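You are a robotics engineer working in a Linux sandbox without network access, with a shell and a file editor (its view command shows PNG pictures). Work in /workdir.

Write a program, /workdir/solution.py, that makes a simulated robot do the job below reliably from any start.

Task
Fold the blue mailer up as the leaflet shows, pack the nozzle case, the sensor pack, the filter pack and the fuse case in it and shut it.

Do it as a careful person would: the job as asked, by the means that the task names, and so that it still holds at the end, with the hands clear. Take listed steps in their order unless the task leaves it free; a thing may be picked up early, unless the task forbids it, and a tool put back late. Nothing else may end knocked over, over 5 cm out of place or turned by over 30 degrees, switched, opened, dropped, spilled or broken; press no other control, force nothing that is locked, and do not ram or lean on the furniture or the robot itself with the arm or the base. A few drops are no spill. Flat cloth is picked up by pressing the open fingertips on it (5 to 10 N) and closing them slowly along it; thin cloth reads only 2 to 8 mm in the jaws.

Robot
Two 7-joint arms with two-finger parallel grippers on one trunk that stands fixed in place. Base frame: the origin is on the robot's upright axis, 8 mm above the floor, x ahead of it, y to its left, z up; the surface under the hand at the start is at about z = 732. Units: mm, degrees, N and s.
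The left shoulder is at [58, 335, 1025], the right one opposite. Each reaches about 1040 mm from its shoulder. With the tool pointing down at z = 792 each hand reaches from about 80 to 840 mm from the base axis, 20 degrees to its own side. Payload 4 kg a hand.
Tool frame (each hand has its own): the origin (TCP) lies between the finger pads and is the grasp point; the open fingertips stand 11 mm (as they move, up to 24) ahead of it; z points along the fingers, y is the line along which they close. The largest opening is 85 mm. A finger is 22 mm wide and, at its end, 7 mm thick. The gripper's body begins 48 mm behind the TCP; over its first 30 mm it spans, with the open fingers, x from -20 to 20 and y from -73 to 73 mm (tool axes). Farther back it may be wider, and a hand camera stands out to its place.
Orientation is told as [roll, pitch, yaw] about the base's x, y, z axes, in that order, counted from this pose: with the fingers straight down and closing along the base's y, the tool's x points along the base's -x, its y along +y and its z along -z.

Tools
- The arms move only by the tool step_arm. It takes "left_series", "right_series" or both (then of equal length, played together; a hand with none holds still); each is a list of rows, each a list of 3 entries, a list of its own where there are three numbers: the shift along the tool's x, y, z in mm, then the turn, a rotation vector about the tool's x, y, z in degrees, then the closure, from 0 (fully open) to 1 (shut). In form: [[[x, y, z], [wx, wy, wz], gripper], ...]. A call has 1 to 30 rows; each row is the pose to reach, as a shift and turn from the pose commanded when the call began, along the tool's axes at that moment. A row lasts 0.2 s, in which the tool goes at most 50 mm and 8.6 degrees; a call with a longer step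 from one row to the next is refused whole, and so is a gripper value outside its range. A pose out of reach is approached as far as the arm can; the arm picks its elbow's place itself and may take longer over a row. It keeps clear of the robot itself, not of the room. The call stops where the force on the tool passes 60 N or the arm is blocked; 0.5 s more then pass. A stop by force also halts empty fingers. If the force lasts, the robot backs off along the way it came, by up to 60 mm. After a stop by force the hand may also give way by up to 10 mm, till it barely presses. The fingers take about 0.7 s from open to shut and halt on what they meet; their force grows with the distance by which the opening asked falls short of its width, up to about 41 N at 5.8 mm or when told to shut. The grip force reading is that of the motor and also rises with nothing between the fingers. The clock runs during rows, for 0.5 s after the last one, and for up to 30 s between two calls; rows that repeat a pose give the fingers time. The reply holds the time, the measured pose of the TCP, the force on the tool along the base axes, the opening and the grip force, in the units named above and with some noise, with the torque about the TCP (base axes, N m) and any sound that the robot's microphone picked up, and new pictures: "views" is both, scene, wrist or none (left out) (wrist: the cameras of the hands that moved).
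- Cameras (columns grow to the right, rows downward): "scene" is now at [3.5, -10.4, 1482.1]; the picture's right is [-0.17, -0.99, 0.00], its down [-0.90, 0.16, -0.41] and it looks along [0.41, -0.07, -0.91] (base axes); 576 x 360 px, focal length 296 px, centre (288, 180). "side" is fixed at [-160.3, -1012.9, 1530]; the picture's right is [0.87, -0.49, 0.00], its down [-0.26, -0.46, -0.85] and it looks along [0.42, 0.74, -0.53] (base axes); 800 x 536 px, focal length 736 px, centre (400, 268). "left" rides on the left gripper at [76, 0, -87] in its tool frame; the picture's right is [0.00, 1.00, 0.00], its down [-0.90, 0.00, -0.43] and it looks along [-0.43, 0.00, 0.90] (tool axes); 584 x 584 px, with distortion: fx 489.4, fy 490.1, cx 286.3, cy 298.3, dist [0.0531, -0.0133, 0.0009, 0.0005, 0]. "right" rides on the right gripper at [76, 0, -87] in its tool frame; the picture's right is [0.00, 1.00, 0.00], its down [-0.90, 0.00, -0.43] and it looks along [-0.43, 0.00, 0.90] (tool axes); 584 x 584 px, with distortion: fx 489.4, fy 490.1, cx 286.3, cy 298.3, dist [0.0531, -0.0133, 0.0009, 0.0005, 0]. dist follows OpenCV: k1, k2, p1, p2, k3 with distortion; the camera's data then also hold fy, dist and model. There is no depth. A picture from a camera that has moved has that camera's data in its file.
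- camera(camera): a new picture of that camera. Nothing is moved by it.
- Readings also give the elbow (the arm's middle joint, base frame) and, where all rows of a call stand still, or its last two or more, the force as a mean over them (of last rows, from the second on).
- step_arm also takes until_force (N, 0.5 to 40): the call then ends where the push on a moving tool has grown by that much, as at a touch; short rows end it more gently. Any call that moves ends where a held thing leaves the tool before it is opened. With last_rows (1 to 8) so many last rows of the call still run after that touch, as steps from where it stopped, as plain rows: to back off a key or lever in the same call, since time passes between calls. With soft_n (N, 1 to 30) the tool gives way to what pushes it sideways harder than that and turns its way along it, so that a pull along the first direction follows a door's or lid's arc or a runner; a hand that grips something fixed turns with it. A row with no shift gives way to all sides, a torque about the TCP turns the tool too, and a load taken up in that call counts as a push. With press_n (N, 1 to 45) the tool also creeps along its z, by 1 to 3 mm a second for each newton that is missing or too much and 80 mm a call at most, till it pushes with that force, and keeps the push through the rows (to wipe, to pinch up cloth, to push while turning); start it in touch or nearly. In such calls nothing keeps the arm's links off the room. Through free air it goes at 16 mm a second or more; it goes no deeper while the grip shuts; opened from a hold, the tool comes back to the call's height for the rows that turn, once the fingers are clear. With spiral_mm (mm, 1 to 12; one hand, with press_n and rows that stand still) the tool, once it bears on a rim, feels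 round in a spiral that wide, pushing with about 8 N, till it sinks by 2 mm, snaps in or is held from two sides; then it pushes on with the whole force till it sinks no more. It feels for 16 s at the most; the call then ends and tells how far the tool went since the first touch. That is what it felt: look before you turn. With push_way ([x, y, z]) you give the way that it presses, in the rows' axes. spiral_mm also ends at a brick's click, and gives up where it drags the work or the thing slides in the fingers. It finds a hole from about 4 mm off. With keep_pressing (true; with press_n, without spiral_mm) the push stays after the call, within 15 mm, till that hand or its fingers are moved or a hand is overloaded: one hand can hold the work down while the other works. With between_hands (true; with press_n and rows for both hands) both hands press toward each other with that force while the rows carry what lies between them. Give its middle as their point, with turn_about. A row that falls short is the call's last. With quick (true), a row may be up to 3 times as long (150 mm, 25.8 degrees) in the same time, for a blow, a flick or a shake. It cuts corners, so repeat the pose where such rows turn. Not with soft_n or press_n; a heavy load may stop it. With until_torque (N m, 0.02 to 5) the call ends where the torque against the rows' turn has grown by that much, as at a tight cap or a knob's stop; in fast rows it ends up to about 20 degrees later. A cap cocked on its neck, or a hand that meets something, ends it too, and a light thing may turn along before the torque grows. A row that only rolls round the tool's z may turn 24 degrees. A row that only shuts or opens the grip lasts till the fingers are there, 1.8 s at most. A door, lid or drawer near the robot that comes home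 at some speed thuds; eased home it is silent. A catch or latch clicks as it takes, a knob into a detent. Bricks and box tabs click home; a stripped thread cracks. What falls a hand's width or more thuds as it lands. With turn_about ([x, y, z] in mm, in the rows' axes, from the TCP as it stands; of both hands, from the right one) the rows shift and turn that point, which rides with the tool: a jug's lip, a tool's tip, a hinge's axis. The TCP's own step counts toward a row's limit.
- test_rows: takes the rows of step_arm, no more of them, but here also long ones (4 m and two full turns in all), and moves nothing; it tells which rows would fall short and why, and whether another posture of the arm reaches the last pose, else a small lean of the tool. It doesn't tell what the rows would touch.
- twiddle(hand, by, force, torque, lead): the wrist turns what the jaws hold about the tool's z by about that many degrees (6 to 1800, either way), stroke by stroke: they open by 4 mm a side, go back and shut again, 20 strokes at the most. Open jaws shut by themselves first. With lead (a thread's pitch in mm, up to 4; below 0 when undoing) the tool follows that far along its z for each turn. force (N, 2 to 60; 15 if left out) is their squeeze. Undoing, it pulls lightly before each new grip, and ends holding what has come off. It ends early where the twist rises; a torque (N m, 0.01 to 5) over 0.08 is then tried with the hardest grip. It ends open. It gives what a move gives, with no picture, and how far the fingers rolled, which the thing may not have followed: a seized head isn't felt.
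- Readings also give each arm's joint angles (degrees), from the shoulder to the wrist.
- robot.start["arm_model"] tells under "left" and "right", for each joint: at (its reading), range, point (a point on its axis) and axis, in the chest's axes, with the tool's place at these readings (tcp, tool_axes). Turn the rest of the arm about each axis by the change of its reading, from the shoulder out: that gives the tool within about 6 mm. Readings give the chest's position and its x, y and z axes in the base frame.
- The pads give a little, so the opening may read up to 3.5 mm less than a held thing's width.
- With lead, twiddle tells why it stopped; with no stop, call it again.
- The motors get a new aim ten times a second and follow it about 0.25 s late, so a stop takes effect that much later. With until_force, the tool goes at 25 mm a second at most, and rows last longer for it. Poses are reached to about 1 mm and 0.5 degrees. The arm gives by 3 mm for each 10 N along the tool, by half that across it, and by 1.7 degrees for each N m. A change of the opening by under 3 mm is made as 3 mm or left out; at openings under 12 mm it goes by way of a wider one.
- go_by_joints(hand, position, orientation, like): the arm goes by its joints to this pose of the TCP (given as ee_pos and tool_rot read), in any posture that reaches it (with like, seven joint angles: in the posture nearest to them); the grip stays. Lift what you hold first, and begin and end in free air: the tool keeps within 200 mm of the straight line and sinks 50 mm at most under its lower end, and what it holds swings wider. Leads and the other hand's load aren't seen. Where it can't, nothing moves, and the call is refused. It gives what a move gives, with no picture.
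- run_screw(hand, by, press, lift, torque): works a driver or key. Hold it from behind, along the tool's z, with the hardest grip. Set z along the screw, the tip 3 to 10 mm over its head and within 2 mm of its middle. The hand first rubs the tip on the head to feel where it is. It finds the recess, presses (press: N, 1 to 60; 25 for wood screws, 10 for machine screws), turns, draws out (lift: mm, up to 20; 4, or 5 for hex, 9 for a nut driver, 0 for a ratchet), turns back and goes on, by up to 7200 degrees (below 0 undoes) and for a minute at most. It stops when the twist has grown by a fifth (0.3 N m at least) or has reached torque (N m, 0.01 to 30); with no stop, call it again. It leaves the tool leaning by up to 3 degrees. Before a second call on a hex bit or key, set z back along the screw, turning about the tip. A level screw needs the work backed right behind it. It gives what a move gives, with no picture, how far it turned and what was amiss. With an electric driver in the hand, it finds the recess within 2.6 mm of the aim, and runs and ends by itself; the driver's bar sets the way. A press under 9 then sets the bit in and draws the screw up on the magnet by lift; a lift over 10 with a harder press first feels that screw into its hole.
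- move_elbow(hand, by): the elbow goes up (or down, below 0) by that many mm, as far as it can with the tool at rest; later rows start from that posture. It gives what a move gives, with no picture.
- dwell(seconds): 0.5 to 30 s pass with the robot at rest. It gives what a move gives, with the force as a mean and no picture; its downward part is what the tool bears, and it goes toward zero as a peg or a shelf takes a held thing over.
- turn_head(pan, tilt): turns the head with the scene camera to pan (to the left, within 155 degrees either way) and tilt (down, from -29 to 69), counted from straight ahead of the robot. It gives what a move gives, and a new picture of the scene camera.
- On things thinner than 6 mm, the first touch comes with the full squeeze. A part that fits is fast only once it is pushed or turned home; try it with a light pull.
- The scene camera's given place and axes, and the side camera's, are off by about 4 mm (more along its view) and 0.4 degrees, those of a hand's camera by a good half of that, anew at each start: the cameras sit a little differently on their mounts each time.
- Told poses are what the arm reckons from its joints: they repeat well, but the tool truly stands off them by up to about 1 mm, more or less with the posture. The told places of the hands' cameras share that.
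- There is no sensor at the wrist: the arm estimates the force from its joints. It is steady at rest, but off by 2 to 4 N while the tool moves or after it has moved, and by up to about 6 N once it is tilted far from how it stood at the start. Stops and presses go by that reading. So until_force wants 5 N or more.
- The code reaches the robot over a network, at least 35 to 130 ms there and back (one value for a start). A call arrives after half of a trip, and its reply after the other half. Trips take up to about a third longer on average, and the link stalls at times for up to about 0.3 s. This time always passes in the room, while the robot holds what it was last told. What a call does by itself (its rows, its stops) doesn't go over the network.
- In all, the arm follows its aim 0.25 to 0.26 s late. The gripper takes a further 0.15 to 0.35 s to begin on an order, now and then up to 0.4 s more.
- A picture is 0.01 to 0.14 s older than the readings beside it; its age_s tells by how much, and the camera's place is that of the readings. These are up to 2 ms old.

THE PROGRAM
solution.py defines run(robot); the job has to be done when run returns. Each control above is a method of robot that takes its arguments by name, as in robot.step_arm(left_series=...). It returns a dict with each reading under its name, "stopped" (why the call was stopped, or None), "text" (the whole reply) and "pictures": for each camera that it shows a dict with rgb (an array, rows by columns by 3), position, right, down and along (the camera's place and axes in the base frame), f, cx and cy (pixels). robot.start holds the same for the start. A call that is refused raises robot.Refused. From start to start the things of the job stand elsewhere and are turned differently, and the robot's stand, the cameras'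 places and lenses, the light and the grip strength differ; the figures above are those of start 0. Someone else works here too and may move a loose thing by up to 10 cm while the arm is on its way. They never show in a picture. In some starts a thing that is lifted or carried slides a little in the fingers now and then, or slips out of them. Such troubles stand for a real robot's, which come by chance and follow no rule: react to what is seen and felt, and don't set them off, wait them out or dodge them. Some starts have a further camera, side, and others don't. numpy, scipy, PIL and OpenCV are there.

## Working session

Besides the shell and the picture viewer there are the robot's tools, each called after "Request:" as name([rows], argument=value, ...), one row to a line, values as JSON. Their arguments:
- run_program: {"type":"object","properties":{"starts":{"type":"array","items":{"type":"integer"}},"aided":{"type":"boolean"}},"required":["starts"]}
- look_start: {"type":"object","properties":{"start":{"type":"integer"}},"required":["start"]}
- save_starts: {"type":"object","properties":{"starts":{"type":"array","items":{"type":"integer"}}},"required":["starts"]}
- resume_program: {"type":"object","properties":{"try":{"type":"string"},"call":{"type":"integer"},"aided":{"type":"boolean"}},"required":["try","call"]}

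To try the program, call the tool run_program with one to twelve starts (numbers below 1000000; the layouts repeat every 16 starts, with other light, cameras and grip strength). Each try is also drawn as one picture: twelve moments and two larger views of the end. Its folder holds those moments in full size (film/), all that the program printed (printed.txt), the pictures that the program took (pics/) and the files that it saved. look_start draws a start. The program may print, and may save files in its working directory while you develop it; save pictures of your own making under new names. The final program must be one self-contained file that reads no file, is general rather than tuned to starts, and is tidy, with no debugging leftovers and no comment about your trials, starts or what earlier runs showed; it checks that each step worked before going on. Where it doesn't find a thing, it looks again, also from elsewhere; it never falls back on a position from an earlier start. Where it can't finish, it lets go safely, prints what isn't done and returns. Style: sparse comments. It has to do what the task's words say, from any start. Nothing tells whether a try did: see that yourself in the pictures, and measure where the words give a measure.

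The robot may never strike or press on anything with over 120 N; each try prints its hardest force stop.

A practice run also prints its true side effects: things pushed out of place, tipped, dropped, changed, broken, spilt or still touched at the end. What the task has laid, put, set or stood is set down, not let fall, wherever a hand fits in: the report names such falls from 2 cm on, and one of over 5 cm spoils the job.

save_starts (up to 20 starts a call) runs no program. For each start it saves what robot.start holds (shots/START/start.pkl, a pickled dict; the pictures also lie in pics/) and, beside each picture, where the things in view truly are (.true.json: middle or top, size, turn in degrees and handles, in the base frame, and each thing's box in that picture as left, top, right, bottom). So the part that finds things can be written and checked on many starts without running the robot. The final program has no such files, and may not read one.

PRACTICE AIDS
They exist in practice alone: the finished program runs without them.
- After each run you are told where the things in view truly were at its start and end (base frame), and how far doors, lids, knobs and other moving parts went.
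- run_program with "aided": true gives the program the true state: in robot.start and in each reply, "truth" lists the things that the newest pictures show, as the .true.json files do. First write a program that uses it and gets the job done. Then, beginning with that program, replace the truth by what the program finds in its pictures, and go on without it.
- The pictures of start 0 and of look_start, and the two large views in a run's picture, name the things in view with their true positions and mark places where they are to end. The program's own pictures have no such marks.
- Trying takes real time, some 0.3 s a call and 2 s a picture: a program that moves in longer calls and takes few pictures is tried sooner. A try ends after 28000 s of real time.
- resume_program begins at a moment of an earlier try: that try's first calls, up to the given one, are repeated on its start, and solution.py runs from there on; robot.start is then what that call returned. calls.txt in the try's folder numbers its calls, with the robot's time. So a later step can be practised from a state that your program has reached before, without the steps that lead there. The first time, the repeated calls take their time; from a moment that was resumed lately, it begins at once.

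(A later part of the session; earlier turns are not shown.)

```bash
cd /workdir && ls && wc -l p*.py dev.py && cat exp.py && cat b.sh
```

```text
__pycache__
b.sh
c1.py
c2.py
cfg.json
clash.py
dbg.py
dev.py
ds.py
e1.py
e10.py
e2.py
e3.py
e4.py
e5.py
e6.py
e7.py
e8.py
e9.py
ed.py
exp.py
fold.py
keep
l2.sh
l3.sh
lg.sh
lib.py
lint.py
mk.sh
model.py
mont.py
o16.py
p1_arms.py
p2_model.py
p3_vision.py
p4_job.py
p5_sides.py
p6_lid.py
p9_run.py
pics
r.py
r_lid.py
r_roll.py
runs
shots
sm.sh
solution.py
start0
t.py
t1.py
t2.py
t3.py
tr.py
tv.py
v
vis.py
  177 p1_arms.py
  109 p2_model.py
  315 p3_vision.py
  515 p4_job.py
  155 p5_sides.py
  183 p6_lid.py
   48 p9_run.py
   96 dev.py
 1598 total
s.aim={h:s.measured(h,85) for h in HANDS}; s.robot.n=224
log(s.side_is_locked('left'))
s.guarded(lambda: s.fold_side('left')); log(s.side_is_locked('left'))
#!/bin/bash
# usage: b.sh [stop] [resume checkpoint]
cd /workdir; echo "{\"stop\": ${1:-99}, \"resume\": \"$2\", \"shift\": ${3:-0}}" > cfg.json
cat p[1-9]*.py dev.py > solution.py; python3 -m py_compile solution.py
```

```bash
cd /workdir && cat p5_sides.py
```

```text
def across_side(side, pad, lean, w, forward=10):
    """Jaws astride a side wall; pad is the inner fingertip's distance from the middle and its height."""
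    R = turn(Y, side * lean) @ grip_axes(90, 0, -forward)
    tip = vec(side * pad[0], 0, pad[1] + 11 * sind(forward))
    return Pose(tip + vec(side * cosd(lean), 0, -sind(lean)) * w / 2, R, w)


def rolling(side, angle, radius, outer_pad, lean=0, rise=0):
    """The inner finger on a side's inner wall, which points along angle (270 is straight down)."""
    hinge = vec(np.interp(angle, [165, 270], [96, 91.4]), np.interp(angle, [165, 270], [60, 59]) + rise)
    pad = hinge + radius * vec(cosd(angle), sind(angle)) + 1.3 * vec(sind(angle), -cosd(angle))
    return across_side(side, pad, lean, (outer_pad - pad[0]) / cosd(lean))


class Sides(Walls):
    """Turns the ears in and rolls the side walls over them."""

    def fold_ear(self, hand, wall):
        side, back = SIDE[hand], wall == 'back'
        end = 1 if back else -1
        crease = Crease([95 * side, end * (56.5 + 16 * cosd(self.state[wall])), 14], X * side, -Y * end)

        def push(angle):
            R = grip_axes(90 - 90 * side, side * back * np.interp(angle, [60, 120], [45, 0]),
                          np.interp(angle, [20, 80, 140, 165], [0, -15, -15, -22] if back else [0, 0, 0, 8]))
            return Pose(crease.point + 40 * crease.along(angle) + 13.8 * crease.behind(angle), R, 0)

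        first = min(self.state[f'{hand} {wall} ear'], 45) - 25
        beside = push(first).moved(45 * side * X)
        self.move(hand, [beside.raised(100), beside, push(first)])
        self.move(hand, [push(a) for a in range(-75, 166, 15) if a > first], 150)
        self.wait(3)
        self.move(hand, [push(a) for a in range(150, 69, -15)]
                  + [push(60).moved(20 * side * X), push(60).moved(vec(50 * side, 0, 100))], 150)
        self.state[f'{hand} {wall} ear'] = 92

    def fold_ears(self, hand):
        side = SIDE[hand]
        self.hold(OTHER[hand], Pose([-25 * side, -5, 7.5], grip_axes(90 + 90 * side, -25 * side), 0))
        for wall in ('back', 'front'):
            self.fold_ear(hand, wall)
        self.move(OTHER[hand], [self.at(OTHER[hand]).raised(100)])

    def ears_are_in(self, hand):
        ears = [ear for ear in EARS if hand in ear]
        self.inspect(*({ear: range(-54, 61, 6)} for ear in ears))
        for ear in ears:
            angle, plainness = ear_angle([self.views[camera] for camera in HANDS], self.state, ear)
            self.state[ear] = angle if plainness > 0.45 else min(self.state[ear], 60)
        return min(self.state[ear] for ear in ears) > 85

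    def hold_ears(self, hand):
        """Pinches both ears of one end and wipes them down, which sets the long walls upright."""
        pinch = Pose([95 * SIDE[hand], 0, 18], grip_axes(-90), 0)
        wide = pinch.opened(40)
        self.approach(hand, wide.raised(100))
        self.move(hand, [wide] + [pinch.opened(w) for w in (20, 10, 0, 0, 0)])
        self.press({hand: pinch.raised(-5)}, 35)
        self.state.update(front=90, back=90)
        self.look_again()
        if not self.holds(hand):
            raise Setback('the fingers have missed the ears')

    def hold_side(self, hand):
        pinch = Pose([95 * SIDE[hand], 0, 36], grip_axes(90), 0)
        self.approach(hand, pinch.opened(30).raised(70))
        self.move(hand, [pinch.opened(30)] + [pinch] * 4 + [pinch.raised(z) for z in (-3, -6, -9)])
        self.look_again()

    def lift_side(self, hand):
        """Lifts the side's far end, which also breaks in its top crease, then pushes it up and over."""
        side = SIDE[hand]
        foot, top = Crease([98 * side, 0, 1.3], X * side), Crease([96 * side, 0, 59], X * side)

        def end(x, z, slope=90):
            return foot.finger(vec(x * side, 0, z), slope)

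        def wedge(angle):
            stops = [1, 5, 12, 22, 35]
            return foot.finger(foot.face(angle, np.interp(angle, stops, [116, 108, 94, 88, 86])),
                               np.interp(angle, stops, [85, 70, 52, 50, 45]))

        def over(angle):
            return top.finger(top.face(angle, np.interp(angle, [95, 165], [30, 34])), np.interp(angle, [100, 165], [45, 90]))

        self.move(hand, [end(225, 70)])
        floor = self.feel(hand, end(225, 0))
        way = ([(217.5, -1.5), (213.5, -1.5)] + [(210.5, z) for z in (-1.5, -1.5, -1, 0, 1, 2, 3.5, 6, 9, 14)]
               + [(209.5, 20), (207.5, 30), (203, 40), (196, 49), (186, 56, 88)] + [(174, 58, 85)] * 5)
        self.move(hand, [end(*stop).raised(floor) for stop in way], 70)
        self.move(hand, [end(200, 40), end(218, 15), end(224, 3)], 150)
        self.move(hand, [wedge(a).raised(floor + 1.5) for a in (1, 5, 12, 17, 22)], 100)
        self.move(hand, [wedge(a) for a in (28, 35, 42, 48)], 100)
        self.move(hand, [wedge(a) for a in (56, 64, 72, 80, 88)], 100)
        self.move(hand, [over(a) for a in range(95, 166, 10)], 100)
        self.move(hand, [across_side(side, (63, 67), 0, 0)], 100)
        self.move(hand, [rolling(side, 168, 35, 116)] * 2 + [rolling(side, 180, 41, 112, 8)], 50)

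    def gather_side(self, hand):
        """Sets a side upright that has sprung back half rolled up."""
        side = SIDE[hand]
        foot = Crease([98 * side, 0, 1.3], X * side)

        def astride(angle):
            lean, w = np.interp(angle, [45, 80], [35, 8]), np.interp(angle, [45, 80], [40, 55])
            pad = foot.face(angle, 50) - w * foot.along(-lean)
            return across_side(side, (pad[0] * side, pad[2]), lean, w)

        way = [astride(angle) for angle in np.linspace(self.state[hand + ' outer'] - 15, 80, 6)]
        self.move(hand, [way[0].moved(vec(20 * side, 0, 90)), way[0]])
        self.move(hand, way, 60)

    def roll_side(self, hand):
        """Rolls the inner wall against the outer one, wipes it down in a light pinch and seats the tabs."""
        side, self.clicks = SIDE[hand], 0
        self.move(hand, [rolling(side, 195, 42, 104, 8), rolling(side, 210, 44, 101, 4)], 50)
        self.move(hand, [rolling(side, *stop) for stop in ((225, 46, 102), (240, 48, 104, -5), (250, 49, 106, -9))], 25)
        self.wait(2)
        pinch = rolling(side, 270, 49, 105.5, -9, 3.5)
        self.move(hand, [rolling(side, 258, 49, 105.5, -9, 2)] * 3 + [pinch.opened(12.5)] * 5, 25)
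        for w, depth in ((12.5, 10), (9.4, 17)):
            if not self.clicks:
                self.move(hand, [self.at(hand).opened(w)] * 3 + [pinch.opened(w).raised(-depth)], 15)
        free, strip = pinch.opened(30).raised(-6), across_side(side, (93, 61), 0, 0, 0)
        self.move(hand, [free] * 5 + [free.raised(66), strip.raised(18)], 100)
        self.press({hand: strip}, 28)
        self.move(hand, [strip.raised(60)])

    def fold_side(self, hand):
        other = OTHER[hand]
        if other in self.locked:
            self.hold_side(other)
        else:
            self.hold_ears(other)
        if self.state[hand + ' outer'] > 30 and self.state[hand + ' top'] + self.state[hand + ' inner'] > 65:
            self.gather_side(hand)
        else:
            self.lift_side(hand)
        if other not in self.locked:
            self.go({other: [self.aim[other].raised(self.measured(other, 0).tip[2] - self.aim[other].tip[2] + 1.5)]}, 25)
        self.roll_side(hand)
        self.state.update({hand + ' outer': 90, hand + ' top': 90, hand + ' inner': 90, 'front': 90, 'back': 89})
        free = self.frame.get(self.measured(other, 0)).opened(30)
        self.move(other, [free] * 5 + [free.raised(90)], 100)

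    def side_is_locked(self, hand):
        outer, top, inner = (f'{hand} {part}' for part in ('outer', 'top', 'inner'))
        self.inspect({outer: range(0, 91, 15), top: range(0, 91, 30), inner: range(0, 91, 30)})
        if self.clicks and self.state[outer] > 84:
            self.state.update(dict.fromkeys((outer, top, inner, hand + ' front ear', hand + ' back ear'), 90))
            self.locked.add(hand)
            self.clicks = 0
        return hand in self.locked
```

```bash
cd /workdir && cat p1_arms.py p2_model.py
```

```text
"""Folds the blue mailer, packs the four spares in it and shuts it."""
import itertools
import re
from contextlib import suppress
from functools import partial

import cv2
import numpy as np
from scipy import ndimage, optimize
from scipy.spatial import cKDTree
from scipy.spatial.transform import Rotation

HANDS = ('left', 'right')
OTHER = {'left': 'right', 'right': 'left'}
SIDE = {'left': -1, 'right': 1}
X, Y, Z = np.eye(3)
DOWN = np.diag([-1., 1., -1.])
LOWEST_BEARING = {'left': -215, 'right': -145}
SHOULDER = np.array([58., 335.])


class Setback(Exception):
    """A step did not go as planned."""


def vec(*a):
    return np.array(a, float)


def cosd(a):
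    return np.cos(np.radians(a))


def sind(a):
    return np.sin(np.radians(a))


def wrapped(a, period=360):
    return (a + period / 2) % period - period / 2


def turn(axis, degrees=1):
    return cv2.Rodrigues(np.radians(degrees) * np.asarray(axis, float))[0]


def grip_axes(camera_bearing, lean_x=0, lean_y=0):
    """Fingers down, the camera at the given bearing, then the wrist leant towards +x and +y."""
    return turn(X, -lean_y) @ turn(Y, lean_x) @ turn(Z, camera_bearing - 180) @ DOWN


def stretch(hand, points):
    return np.linalg.norm(np.asarray(points)[..., :2] - SHOULDER * (1, -SIDE[hand]), axis=-1)


def tip_ahead(width):
    return np.sqrt(57.5 ** 2 - (width / 2 - 5.7) ** 2) - 33.2


class Pose:
    """A hand: the point between its fingertips, its axes and its opening."""

    def __init__(self, tip, R, w):
        self.tip, self.R, self.w = np.array(tip, float), R, float(w)

    @property
    def tcp(self):
        return self.tip - tip_ahead(self.w) * self.R[:, 2]

    def moved(self, shift):
        return Pose(self.tip + shift, self.R, self.w)

    def raised(self, dz):
        return self.moved(Z * dz)

    def opened(self, w):
        return Pose(self.tip, self.R, w)

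    def turned(self, point, axis, degrees):
        T = turn(axis, degrees)
        return Pose(point + T @ (self.tip - point), T @ self.R, self.w)

    def angles(self, hand):
        """The lean as a level rotation vector, and the camera's bearing within the wrist's range."""
        z = self.R[:, 2]
        lean = np.cross(-Z, z)
        lean *= np.degrees(np.arccos(np.clip(-z[2], -1, 1))) / max(np.linalg.norm(lean), 1e-9)
        x = turn(-lean) @ self.R[:, 0]
        low = LOWEST_BEARING[hand]
        return vec(lean[0], lean[1], (np.degrees(np.arctan2(x[1], x[0])) - low) % 360 + low)

    def towards(self, other, t, hand):
        a = self.angles(hand) * (1 - t) + other.angles(hand) * t
        return Pose(self.tip + (other.tip - self.tip) * t, turn([a[0], a[1], 0]) @ grip_axes(a[2]),
                    self.w + (other.w - self.w) * t)


class Frame:
    def __init__(self, origin, yaw):
        self.origin, self.yaw, self.R = np.array(origin, float), yaw, turn(Z, yaw)

    def at(self, *point):
        return self.origin + self.R @ vec(*point)

    def local(self, point):
        return self.R.T @ (point - self.origin)

    def put(self, pose):
        return Pose(self.at(*pose.tip), self.R @ pose.R, pose.w)

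    def get(self, pose):
        return Pose(self.local(pose.tip), self.R.T @ pose.R, pose.w)

    def towards(self, other, t):
        return Frame(self.origin + (other.origin - self.origin) * t, self.yaw + wrapped(other.yaw - self.yaw) * t)


class Arms:
    """Moves the hands through poses and keeps track of what they were last told."""

    def __init__(self, robot):
        self.robot, self.last, self.clicks, self.carrier = robot, robot.start, 0, None
        self.aim = {hand: self.measured(hand) for hand in HANDS}

    def measured(self, hand, w=None):
        R = Rotation.from_euler('xyz', self.last[hand + '_tool_rot'], degrees=True).as_matrix() @ DOWN
        w = np.clip(self.last[hand + '_grip_width'], 0, 85) if w is None else w
        return Pose(np.array(self.last[hand + '_ee_pos']) + tip_ahead(w) * R[:, 2], R, w)

    def load(self, hand):
        return self.last[hand + '_wrist_force'][2]

    def wait(self, seconds):
        self.last = self.robot.dwell(seconds=seconds)

    def settle(self, hand):
        """In free air a hand stands where it was told to, which tells its aim after a stop."""
        there = self.measured(hand, self.aim[hand].w)
        if np.linalg.norm(there.tip - self.aim[hand].tip) > 2.5 or np.abs(there.R - self.aim[hand].R).max() > 0.02:
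            self.aim[hand] = there

    def row(self, hand, pose):
        aim = self.aim[hand]
        return [(aim.R.T @ (pose.tcp - aim.tcp)).tolist(),
                Rotation.from_matrix(aim.R.T @ pose.R).as_rotvec(degrees=True).tolist(),
                float(np.clip(1 - pose.w / 85, 0, 1))]

    def play(self, paths):
        for i in range(0, len(next(iter(paths.values()))), 30):
            part = {hand: path[i:i + 30] for hand, path in paths.items()}
            self.last = self.robot.step_arm(**{hand + '_series': [self.row(hand, pose) for pose in path]
                                               for hand, path in part.items()})
            self.clicks += self.last['text'].count('click')
            self.aim.update({hand: path[-1] for hand, path in part.items()})
            stopped = self.last['stopped']
            if stopped or 'short by' in self.last['text']:
                self.aim.update({hand: self.measured(hand, self.aim[hand].w) for hand in (HANDS if stopped else part)})
                # Card that the fingers only pressed on also counts as a held thing.
                let_go = re.search(r'row (\d+).*left the tool', self.last['text'])
                if let_go and not self.carrier:
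                    return self.go({hand: path[i + int(let_go[1]):] or path[-1:] for hand, path in paths.items()})
                miss = max(np.linalg.norm(self.aim[hand].tip - path[-1].tip) for hand, path in part.items())
                if stopped or miss > 8:
                    raise Setback(stopped or 'a pose is out of reach')

    def go(self, ways, speed=200):
        """Takes one or both hands through lists of poses, in step with each other."""
        ways = {hand: [self.aim[hand]] + way for hand, way in ways.items()}
        paths = {hand: [] for hand in ways}
        for k in range(1, max(map(len, ways.values()))):
            legs = {hand: (way[min(k, len(way)) - 1], way[min(k, len(way) - 1)]) for hand, way in ways.items()}
            rows = int(np.ceil(max(max(np.linalg.norm(b.tip - a.tip) / min(36, speed * 0.2),
                                       np.linalg.norm(b.tcp - a.tcp) / 42,
                                       np.linalg.norm(b.angles(hand) - a.angles(hand)) / 7.5, 1)
                                   for hand, (a, b) in legs.items()) - 1e-6))
            for hand, (a, b) in legs.items():
                paths[hand] += [a.towards(b, (i + 1) / rows, hand) for i in range(rows)]
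        self.play(paths)


# The mailer's frame: origin under the middle of its base, x along its length, y towards the lid.
CARD = 2.8
PACKS = {'nozzle case': (62, 36, 16), 'sensor pack': (72, 28, 17), 'filter pack': (56, 36, 16),
         'fuse case': (54, 42, 16)}
PACK_HUES = {'nozzle case': (22, 8), 'sensor pack': (49, 8), 'filter pack': (140, 25), 'fuse case': (0, 10)}
LABEL_MARGIN = 6.5
# Where each pack is set down in the box, and whether it is gripped by its ends.
SPOTS = {'nozzle case': ((-41, 4), False), 'sensor pack': ((42, 4), False), 'filter pack': ((4, 26), True),
         'fuse case': ((4, -17), True)}


def both_halves(points):
    return points + [(-x, y) for x, y in points]


def blank_panels():
    """Each panel's parent, a point on its crease, the way it runs from there and its flat outline."""
    panels = {
        'base': (None, (0, 0), Y, both_halves([(98, -56.5), (98, 56.5)])),
        'front': ('base', (0, -56.5), -Y, both_halves([(95, -113.5), (95, -56.5)])),
        'back': ('base', (0, 56.5), Y, both_halves([(95, 56.5), (95, 113.5)])),
        'lid': ('back', (0, 113.5), Y, both_halves([(87, 113.5), (87, 222.8)])),
        'flap': ('lid', (0, 222.8), Y, both_halves([(83, 222.8), (83, 257), (77, 268), (66, 274)])),
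    }
    for hand, side in SIDE.items():
        for part, parent, outline in (
                ('outer', 'base', [(98, -58.5), (155.6, -58.5), (155.6, 58.5), (98, 58.5)]),
                ('top', hand + ' outer', [(155.6, -54.5), (162.2, -54.5), (162.2, 54.5), (155.6, 54.5)]),
                ('inner', hand + ' top', [(162.2, -54.5), (217.8, -51), (217.8, 51), (162.2, 54.5)]),
                ('front ear', 'front', [(95, -112.5), (123, -110.5), (148, -95), (148, -59), (95, -59)]),
                ('back ear', 'back', [(95, 112.5), (123, 110.5), (148, 95), (148, 59), (95, 59)]),
                ('wing', 'lid', [(87, 116), (94, 116.5), (103, 121), (113, 129.5), (123, 142.5), (135.2, 163.5),
                                 (135.2, 200), (87, 217.5)])):
            panels[f'{hand} {part}'] = (parent, (outline[0][0] * side, 0), X * side,
                                        [(x * side, y) for x, y in outline])
    return panels


PANELS = blank_panels()
EARS = [name for name in PANELS if 'ear' in name]
CORNERS = {name: np.array([(x, y, z) for x, y in panel[3] for z in (0, CARD)]) for name, panel in PANELS.items()}


def mailer_frame(state):
    return Frame([state['x'], state['y'], state['z']], state['yaw'])


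def panel_corners(state):
    """The corners of every panel in the base frame, for the mailer's place and crease angles."""
    frame = mailer_frame(state)
    placed = {None: (frame.R, frame.origin)}
    for name, (parent, crease, out, _) in PANELS.items():
        R, origin = placed[parent]
        pivot, bent = vec(*crease, CARD / 2), R @ turn((out[1], -out[0], 0), state[name])
        placed[name] = bent, origin + (R - bent) @ pivot
    return [CORNERS[name] @ placed[name][0].T + placed[name][1] for name in PANELS]


class Pack(Frame):
    """A pack as it lies: the middle of its underside, its yaw, and its length, width and height."""

    def __init__(self, origin, yaw, size):
        super().__init__(origin, yaw)
        self.size = vec(*size)

    def corners(self):
        return np.vstack([rectangle(self, *self.size[:2], z) for z in (0, self.size[2])])


def rectangle(place, length, width, z=0):
    return np.array([place.at(i * length / 2, j * width / 2, z) for i, j in ((1, 1), (1, -1), (-1, -1), (-1, 1))])


def edge_points(solids):
    """Points along the edges and diagonals of solids that are given by their corners."""
    ends = np.array([pair for corners in solids for pair in itertools.combinations(corners, 2)]).reshape(-1, 2, 3)
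    return np.linspace(ends[:, 0], ends[:, 1], 30).reshape(-1, 3)


def clearance(pose, solids):
    """How far a gripper, taken as a few blocks, stays from some solids."""
    points = (edge_points(solids) - pose.tip) @ pose.R * (1, 1, -1)
    points[:, 1], pad = np.abs(points[:, 1]), pose.w / 2
    blocks = [((-11, pad, 0), (11, pad + 7, 38)), ((-7, pad, 6), (7, pad + 12.5, 44)), ((-14, pad, 44), (14, pad + 31, 60)),
              ((-19, 0, 60), (19, 60 + 0.3 * pad, 105)), ((-58, 0, 95), (90, 40, 330))]
    return min(np.linalg.norm(points - np.clip(points, low, high), axis=1).min(initial=99) for low, high in blocks)


class Crease:
    """A hinge through point; its panel runs along out when flat and folds towards up."""

    def __init__(self, point, out, up=Z):
        self.point, self.out, self.up = np.array(point, float), out, up

    def along(self, angle):
        return cosd(angle) * self.out + sind(angle) * self.up

    def behind(self, angle):
        return self.along(angle - 90)

    def face(self, angle, radius):
        return self.point + radius * self.along(angle) + 1.3 * self.behind(angle)

    def finger(self, corner, slope):
        """Shut fingers that rise at slope from their leading corner, with the camera behind them."""
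        x, z = self.behind(slope), -self.along(slope)
        return Pose(corner + 11 * x, np.array([x, np.cross(z, x), z]).T, 0)
```

```bash
cd /workdir && sed -n 1,330p p4_job.py
```

```text
HOME_POSTURE = [-35, 20, -25, 100, 10, 62, 0]
NEAR_REACH, FAR_REACH = 272, 700
# Heights of the fingertips: on a pack, carrying it over other packs, over the walls, and clear of the lid.
GRIP_HEIGHT, LOW_LANE, HIGH_LANE, CRUISE = 6, 30, 78, 230
BESIDE = 200
OVERLOOK = Pose([0, -20, 110], grip_axes(-90), 85)
BLANK_MIDDLE = 55


class Bench(Arms):
    """The arms at work on the mailer: what is known of it, and moves in its frame."""

    def __init__(self, robot):
        super().__init__(robot)
        self.state = {**dict.fromkeys(PANELS, 0.), 'x': 0., 'y': 0., 'z': 735., 'yaw': 0.}
        self.casts, self.views, self.packs, self.folds = {}, {}, {}, {}
        self.locked, self.packed = set(), set()
        self.backdrop = np.False_
        self.top = self.taken = self.goal = self.facing = self.front_hand = None

    @property
    def frame(self):
        return mailer_frame(self.state)

    def believe(self, place):
        self.state.update(x=place.origin[0], y=place.origin[1], yaw=place.yaw)

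    def at(self, hand):
        return self.frame.get(self.aim[hand])

    def move(self, hand, poses, speed=200):
        self.go({hand: [self.frame.put(pose) for pose in poses]}, speed)

    def obstacles(self, but=None):
        raised = [corners for corners in panel_corners(self.state) if corners[:, 2].max() > self.state['z'] + 8]
        return raised + [pack.corners() for name, pack in self.packs.items() if name != but]

    def travel(self, hand, pose):
        """Goes straight to a pose, or over the top of the mailer where that is in the way."""
        now, obstacles = self.aim[hand], self.obstacles()
        if all(clearance(now.towards(pose, t, hand), obstacles) > 2 for t in np.linspace(0.05, 1, 20)):
            self.go({hand: [pose]})
        else:
            self.go({hand: [end.raised(self.state['z'] + CRUISE - end.tip[2]) for end in (now, pose)] + [pose]})

    def view(self, camera):
        picture = self.robot.camera(camera=camera)['pictures'][camera]
        cast = self.casts.setdefault(camera, colour_cast(camera, picture['rgb']))
        self.views[camera] = View(camera, picture, cast, np.False_ if camera in HANDS else self.backdrop)
        return self.views[camera]

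    def look(self, *searches):
        """Finds the mailer anew. Each search names creases that may have changed, with angles to try."""
        views = [self.view(camera) for camera in ('scene', *HANDS)]
        found = [fitted(views, self.state, searches)]
        if misfit(views[0], found[0]) > 0.02:
            yaws = self.state['yaw'] + np.arange(-180, 180, 5)
            found.append(fitted(views, best_place(views[0], self.state, yaws), searches))
        self.state = max(found, key=lambda state: support(views, state) + 200 * (state is found[0]))

    def look_again(self):
        before = self.frame
        self.look()
        if np.abs(rectangle(self.frame, 200, 110) - rectangle(before, 200, 110)).max() > 8:
            raise Setback('the mailer has moved')

    def approach(self, hand, pose):
        """Comes to a pose above the work and makes sure that the mailer still lies there."""
        self.move(hand, [pose])
        if misfit(self.view('scene'), self.state) > 0.04:
            self.look_again()

    def packs_in(self, view, wanted=()):
        pads = np.array([aim.tip + aim.R @ (0, sign * (aim.w / 2 + 3), -behind) - view.position
                         for aim in self.aim.values() for sign in (1, -1) for behind in (10, 30)])

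        def possible(point):
            ray = point + 16 * Z - view.position
            on_finger = np.linalg.norm(np.cross(pads, ray), axis=1).min() < 13 * np.linalg.norm(ray)
            return ROOM.read(self.top & ~self.taken, point) and not on_finger

        return find_packs(view, self.state, possible, wanted)

    def inspect(self, *searches):
        """Looks the mailer and the table over with both hands out of the way."""
        self.stand_by()
        self.look(*searches)
        scene = self.views['scene']
        if misfit(scene, self.state) > 0.15:
            raise Setback('the mailer does not look as expected')
        for name, pack in self.packs_in(scene).items():
            label = self.packs.get(name, pack).at(0, 0, 16)
            if name not in self.packs or sampled(scene.table, scene.project(label, self.state)[None, None])[0, 0]:
                self.packs[name] = pack

    def go_home(self, hand):
        self.last = self.robot.go_by_joints(hand=hand, position=[400, -470 * SIDE[hand], 990], orientation=[0, 0, 180],
                                            like=HOME_POSTURE)
        self.aim[hand] = self.measured(hand, self.aim[hand].w)

    def station(self, hand):
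        """Above the mailer on the hand's own side, with its camera looking at it."""
        side = SIDE[hand]
        middle = vec(np.clip(self.state['x'] - 10, 370, 560), np.clip(self.frame.at(0, BLANK_MIDDLE, 0)[1], -130, 130),
                     self.state['z'])
        return Pose(middle + vec(0, -160 * side, CRUISE), grip_axes(-80 * side, 0, -8 * side), 85)

    def stand_by(self):
        """Takes the hands to their stations, and rights an arm whose wrist or elbow has swung over."""
        self.go({hand: [self.station(hand)] for hand in HANDS})
        for hand in HANDS:
            if np.abs(np.subtract(self.last[hand + '_joint angles'], HOME_POSTURE)[:6]).max() > 70:
                self.go({hand: [self.aim[hand].moved(vec(0, -250 * SIDE[hand], 20))]})
                self.go_home(hand)
                self.go({hand: [self.station(hand)]})
            self.settle(hand)

    def holds(self, hand):
        return self.last[hand + '_grip_width'] > self.aim[hand].w + 1.4

    def lower_pack(self, hand):
        aim = self.aim[hand]
        rows = [self.row(hand, aim.raised(z)) for z in np.linspace(0, self.state['z'] + GRIP_HEIGHT - aim.tip[2], 10)]
        self.last = self.robot.step_arm(**{hand + '_series': rows}, until_force=8)
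        self.aim[hand], self.carrier = self.measured(hand, aim.w), None

    def withdraw(self):
        """Lets go of whatever the hands hold or press, and draws them up."""
        if self.carrier:
            self.lower_pack(self.carrier)
        for hand in sorted(HANDS, key=lambda hand: -self.aim[hand].tip[2]):
            width = min(self.measured(hand).w + 16, 85) if self.holds(hand) else self.aim[hand].w
            for _ in range(3):
                free = self.measured(hand).opened(width)
                rise = np.clip(self.state['z'] + CRUISE - free.tip[2], 0, 110)
                with suppress(Setback, self.robot.Refused):
                    self.go({hand: [free] * 4 + [free.moved((Z - free.R[:, 2]) * rise / 2)]}, 80)
                    break

    def feel(self, hand, pose):
        """Lets the fingertips down on the surface at pose, and tells how high they then stand."""
        self.move(hand, [pose.raised(6)])
        for depth in (4, 7, 10):
            self.move(hand, [pose.raised(-depth)], 25)
            height = self.frame.local(self.measured(hand, pose.w).tip)[2]
            if height > pose.tip[2] - depth + 1.8:
                return height
        raise Setback('the fingers feel no surface')

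    def press(self, poses, force):
        """Presses the fingertips of one or both hands down; the poses are those of the first touch."""
        self.go({hand: [self.frame.put(pose.raised(5))] for hand, pose in poses.items()})
        free = {hand: self.load(hand) for hand in poses}
        depth = dict.fromkeys(poses, 0.4 * force)
        for _ in range(4):
            self.go({hand: [self.frame.put(pose.raised(-depth[hand]))] for hand, pose in poses.items()}, 30)
            missing = {hand: force + free[hand] - self.load(hand) for hand in poses}
            if max(missing.values()) < 4:
                return
            depth = {hand: depth[hand] + min(6, 0.4 * missing[hand]) for hand in poses}
        raise Setback('the fingers find nothing to press on')

    def hold(self, hand, pose, force=38):
        self.approach(hand, pose.raised(80))
        self.press({hand: pose}, force)
        self.look_again()


class Handling(Bench):
    """Finds, grips and carries the packs."""

    def sight(self, camera, name):
        seen = self.packs_in(self.view(camera), [name])
        self.packs.update(seen)
        return name in seen

    def hand_for(self, name):
        return 'left' if self.packs[name].origin[1] > 0 else 'right'

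    def search(self, name, first='left'):
        """Looks for a pack round the mailer, in it and over both ends of the table."""
        self.stand_by()
        self.look()
        for hand in (first, OTHER[first]):
            side, station = SIDE[hand], self.station(hand)
            outward = [Pose([x, -y * side, self.state['z'] + 270], grip_axes(90 * side), 85)
                       for x, y in ((400, 250), (560, 280), (460, 460))]
            inside = [self.frame.put(OVERLOOK)] if len(self.locked) == 2 else []
            for pose in [station] + inside + outward:
                self.travel(hand, pose)
                if self.sight(hand, name):
                    return self.travel(hand, station)
            self.travel(hand, station)
        if not self.sight('scene', name):
            raise Setback(f'the {name} is nowhere to be seen')

    def grasp(self, name):
        """Open jaws round a pack, if they fit then as it is to be packed, and its width between them."""
        pack, hand, obstacles = self.packs[name], self.hand_for(name), self.obstacles(but=name)
        side, leaflet = SIDE[hand], np.minimum(ROOM.distances(self.taken), 50)
        away = pack.origin[:2] - SHOULDER * (1, -side)
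        lean = np.interp(np.linalg.norm(away), [NEAR_REACH - 135, NEAR_REACH, FAR_REACH, FAR_REACH + 135], [-27, 0, 0, 30])
        # The wrist cannot turn its camera through the bearing of its own shoulder.
        shoulder = np.degrees(np.arctan2(away[1] * side, -away[0])) % 360
        for lengthwise, gap in itertools.product((SPOTS[name][1], not SPOTS[name][1]), (16, 7)):
            turns = wrapped(-side * pack.yaw + 90 * lengthwise + 45, 180) - 45 + vec(0, -180, 180)
            poses = [Pose(pack.at(0, 0, GRIP_HEIGHT - CARD / 2), grip_axes(-side * b), min(pack.size[1 - lengthwise] + gap, 85))
                     for b in turns if max(shoulder - 340, -205) < b < min(shoulder - 25, 140)]
            for pose in sorted(poses, key=lambda pose: -ROOM.read(leaflet, pose.tip + 80 * pose.R[:, 0])):
                pose = pose.turned(pose.tip, vec(away[1], -away[0], 0) / np.linalg.norm(away), lean)
                if min(clearance(pose.raised(z), obstacles) for z in (0, 50, 100)) > 2.5:
                    return pose, pack.size[1 - lengthwise]
        return None

    def pull_clear(self, name):
        """Draws a hemmed-in pack away from its neighbours with a fingertip."""
        pack, hand = self.packs[name], self.hand_for(name)
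        away = (pack.origin - edge_points(self.obstacles(but=name))) * (1, 1, 0)
        away = (away / (np.linalg.norm(away, axis=1, keepdims=True) + 5) ** 5).sum(0)
        away *= 40 / np.linalg.norm(away)
        touches = [Pose(pack.at(0, 0, pack.size[2]) + away / 8, grip_axes(b * SIDE[hand]), 0) for b in (180, 90, 0, -90)]
        touch = max(touches[abs(pack.origin[1]) > 200:], key=lambda pose: clearance(pose, self.obstacles(but=name)))
        self.travel(hand, touch.raised(80))
        self.press({hand: self.frame.get(touch)}, 10)
        self.go({hand: [self.aim[hand].moved(away)]}, 30)
        self.go({hand: [self.aim[hand].raised(90)]})
        self.packs[name] = Pack(pack.origin + 0.8 * away, pack.yaw, pack.size)
        self.go({hand: [self.aim[hand].opened(85)] * 4})
        self.sight(hand, name)

    def pick(self, name):
        """Comes down on a pack in stages, looking again at each, and grips it."""
        height, hand = 100, self.hand_for(name)
        for _ in range(10):
            if hand != self.hand_for(name):
                self.travel(hand, self.station(hand))
            before, hand, grasp = self.packs[name], self.hand_for(name), self.grasp(name)
            if grasp is None:
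                self.pull_clear(name)
                height = 100
                continue
            wide, width = grasp
            if not height:
                break
            self.travel(hand, wide.raised(height).opened(85) if height == 100 else wide.raised(height))
            if not self.sight(hand, name):
                self.travel(hand, wide.raised(CRUISE).opened(85))
                if not self.sight(hand, name):
                    self.search(name, hand)
            moved = np.linalg.norm(self.packs[name].origin - before.origin)
            height = 100 if moved > 25 else 0 if height < 100 and moved < 6 else 35
        else:
            raise Setback(f'the fingers cannot get at the {name}')
        self.travel(hand, wide.raised(25))
        self.go({hand: [wide.raised(25)] * 2 + [wide]}, 80)
        self.go({hand: [wide.opened(width - 3)] * 4})
        if not self.holds(hand) or abs(self.measured(hand).w - width) > 3:
            raise Setback(f'the fingers have missed the {name}')
        self.packed.discard(name)
        self.carrier = hand
        return hand, self.aim[hand]

    def carry(self, name, poses, speed=150):
        hand = self.carrier
        try:
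            self.go({hand: poses}, speed)
        finally:
            self.packs[name] = Pack([*self.aim[hand].tip[:2], self.state['z']], self.packs[name].yaw, self.packs[name].size)
            if not self.holds(hand):
                self.carrier = None
        if not self.carrier:
            raise Setback(f'the {name} has slipped out of the fingers')

    def way_out(self, hand):
        """Leads a held pack to just above the open table, over the mailer's walls if need be."""
        now = self.aim[hand]
        low = now.raised(self.state['z'] + LOW_LANE - now.tip[2])
        if not self.state['front'] or abs(now.tip[1] - self.state['y']) > BESIDE - 5:
            return [low]
        beside = low.moved(Y * (self.state['y'] - BESIDE * SIDE[hand] - now.tip[1]))
        return [low.raised(HIGH_LANE - LOW_LANE), beside.raised(HIGH_LANE - LOW_LANE), beside]


class Setup(Handling):
    """Finds everything, makes room and brings the mailer to where both hands can fold it."""

    def survey(self):
        self.backdrop = np.False_
        for hand in HANDS:
            self.go_home(hand)
        for pan, tilt in ((0, 58), (25, 58), (-25, 58), (0, 45)):
            self.robot.turn_head(pan=pan, tilt=tilt)
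            view = self.view('scene')
            self.state = refined([view], best_place(view, self.state, range(0, 360, 6)), {'x': 20, 'y': 20, 'z': 12, 'yaw': 6})
            if misfit(view, self.state) < 0.06:
                break
        else:
            raise Setback('the flat mailer is not in sight')
        mailer = ndimage.binary_dilation(filled(view.card.shape, view.outlines(self.state)), iterations=5)
        self.backdrop = ndimage.binary_dilation(view.card & ~mailer, iterations=3)
        self.calibrate(view)
        self.top, self.taken = table_map(view, self.state)
        self.packs = self.packs_in(view)
        self.inspect()
        for name in PACKS:
            if name not in self.packs:
                self.search(name)
        self.plan_places()

    def calibrate(self, scene):
        """Learns how the cameras sit from views of the blank, and the table's height by touch."""
        views, middle = [scene], np.clip(self.frame.at(0, BLANK_MIDDLE, 0), (400, -110, 0), (530, 110, 2000))
        for bearing, offset in ((-170, (-110, 120, 230)), (0, (60, 120, 230)), (90, (0, 140, 270))):
            self.go({hand: [Pose(middle + offset * vec(1, -side, 1), grip_axes(-bearing * side), 85)]
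                     for hand, side in SIDE.items()})
            self.wait(0.5)
            views += [self.view(hand) for hand in HANDS]
        mounts = {(view.camera, i): (4 if i < 3 else 0.4) * (0.55 if view.camera in HANDS else 1)
                  for view in views for i in range(6)}
        loose, unfixed = {**mounts, 'x': 20, 'y': 20, 'yaw': 5}, dict.fromkeys(mounts, 0.)
        state = refined(views, {**self.state, **unfixed}, {**loose, 'z': 12})
        if max(misfit(view, state) for view in views) > 0.04:
            raise Setback('the views of the blank disagree')
        self.state, heights = state, []
        for hand, pose in self.drag_poses(0).items():
            self.approach(hand, pose.raised(40))
            heights.append(self.feel(hand, pose) - CARD)
            self.approach(hand, pose.raised(40))
```

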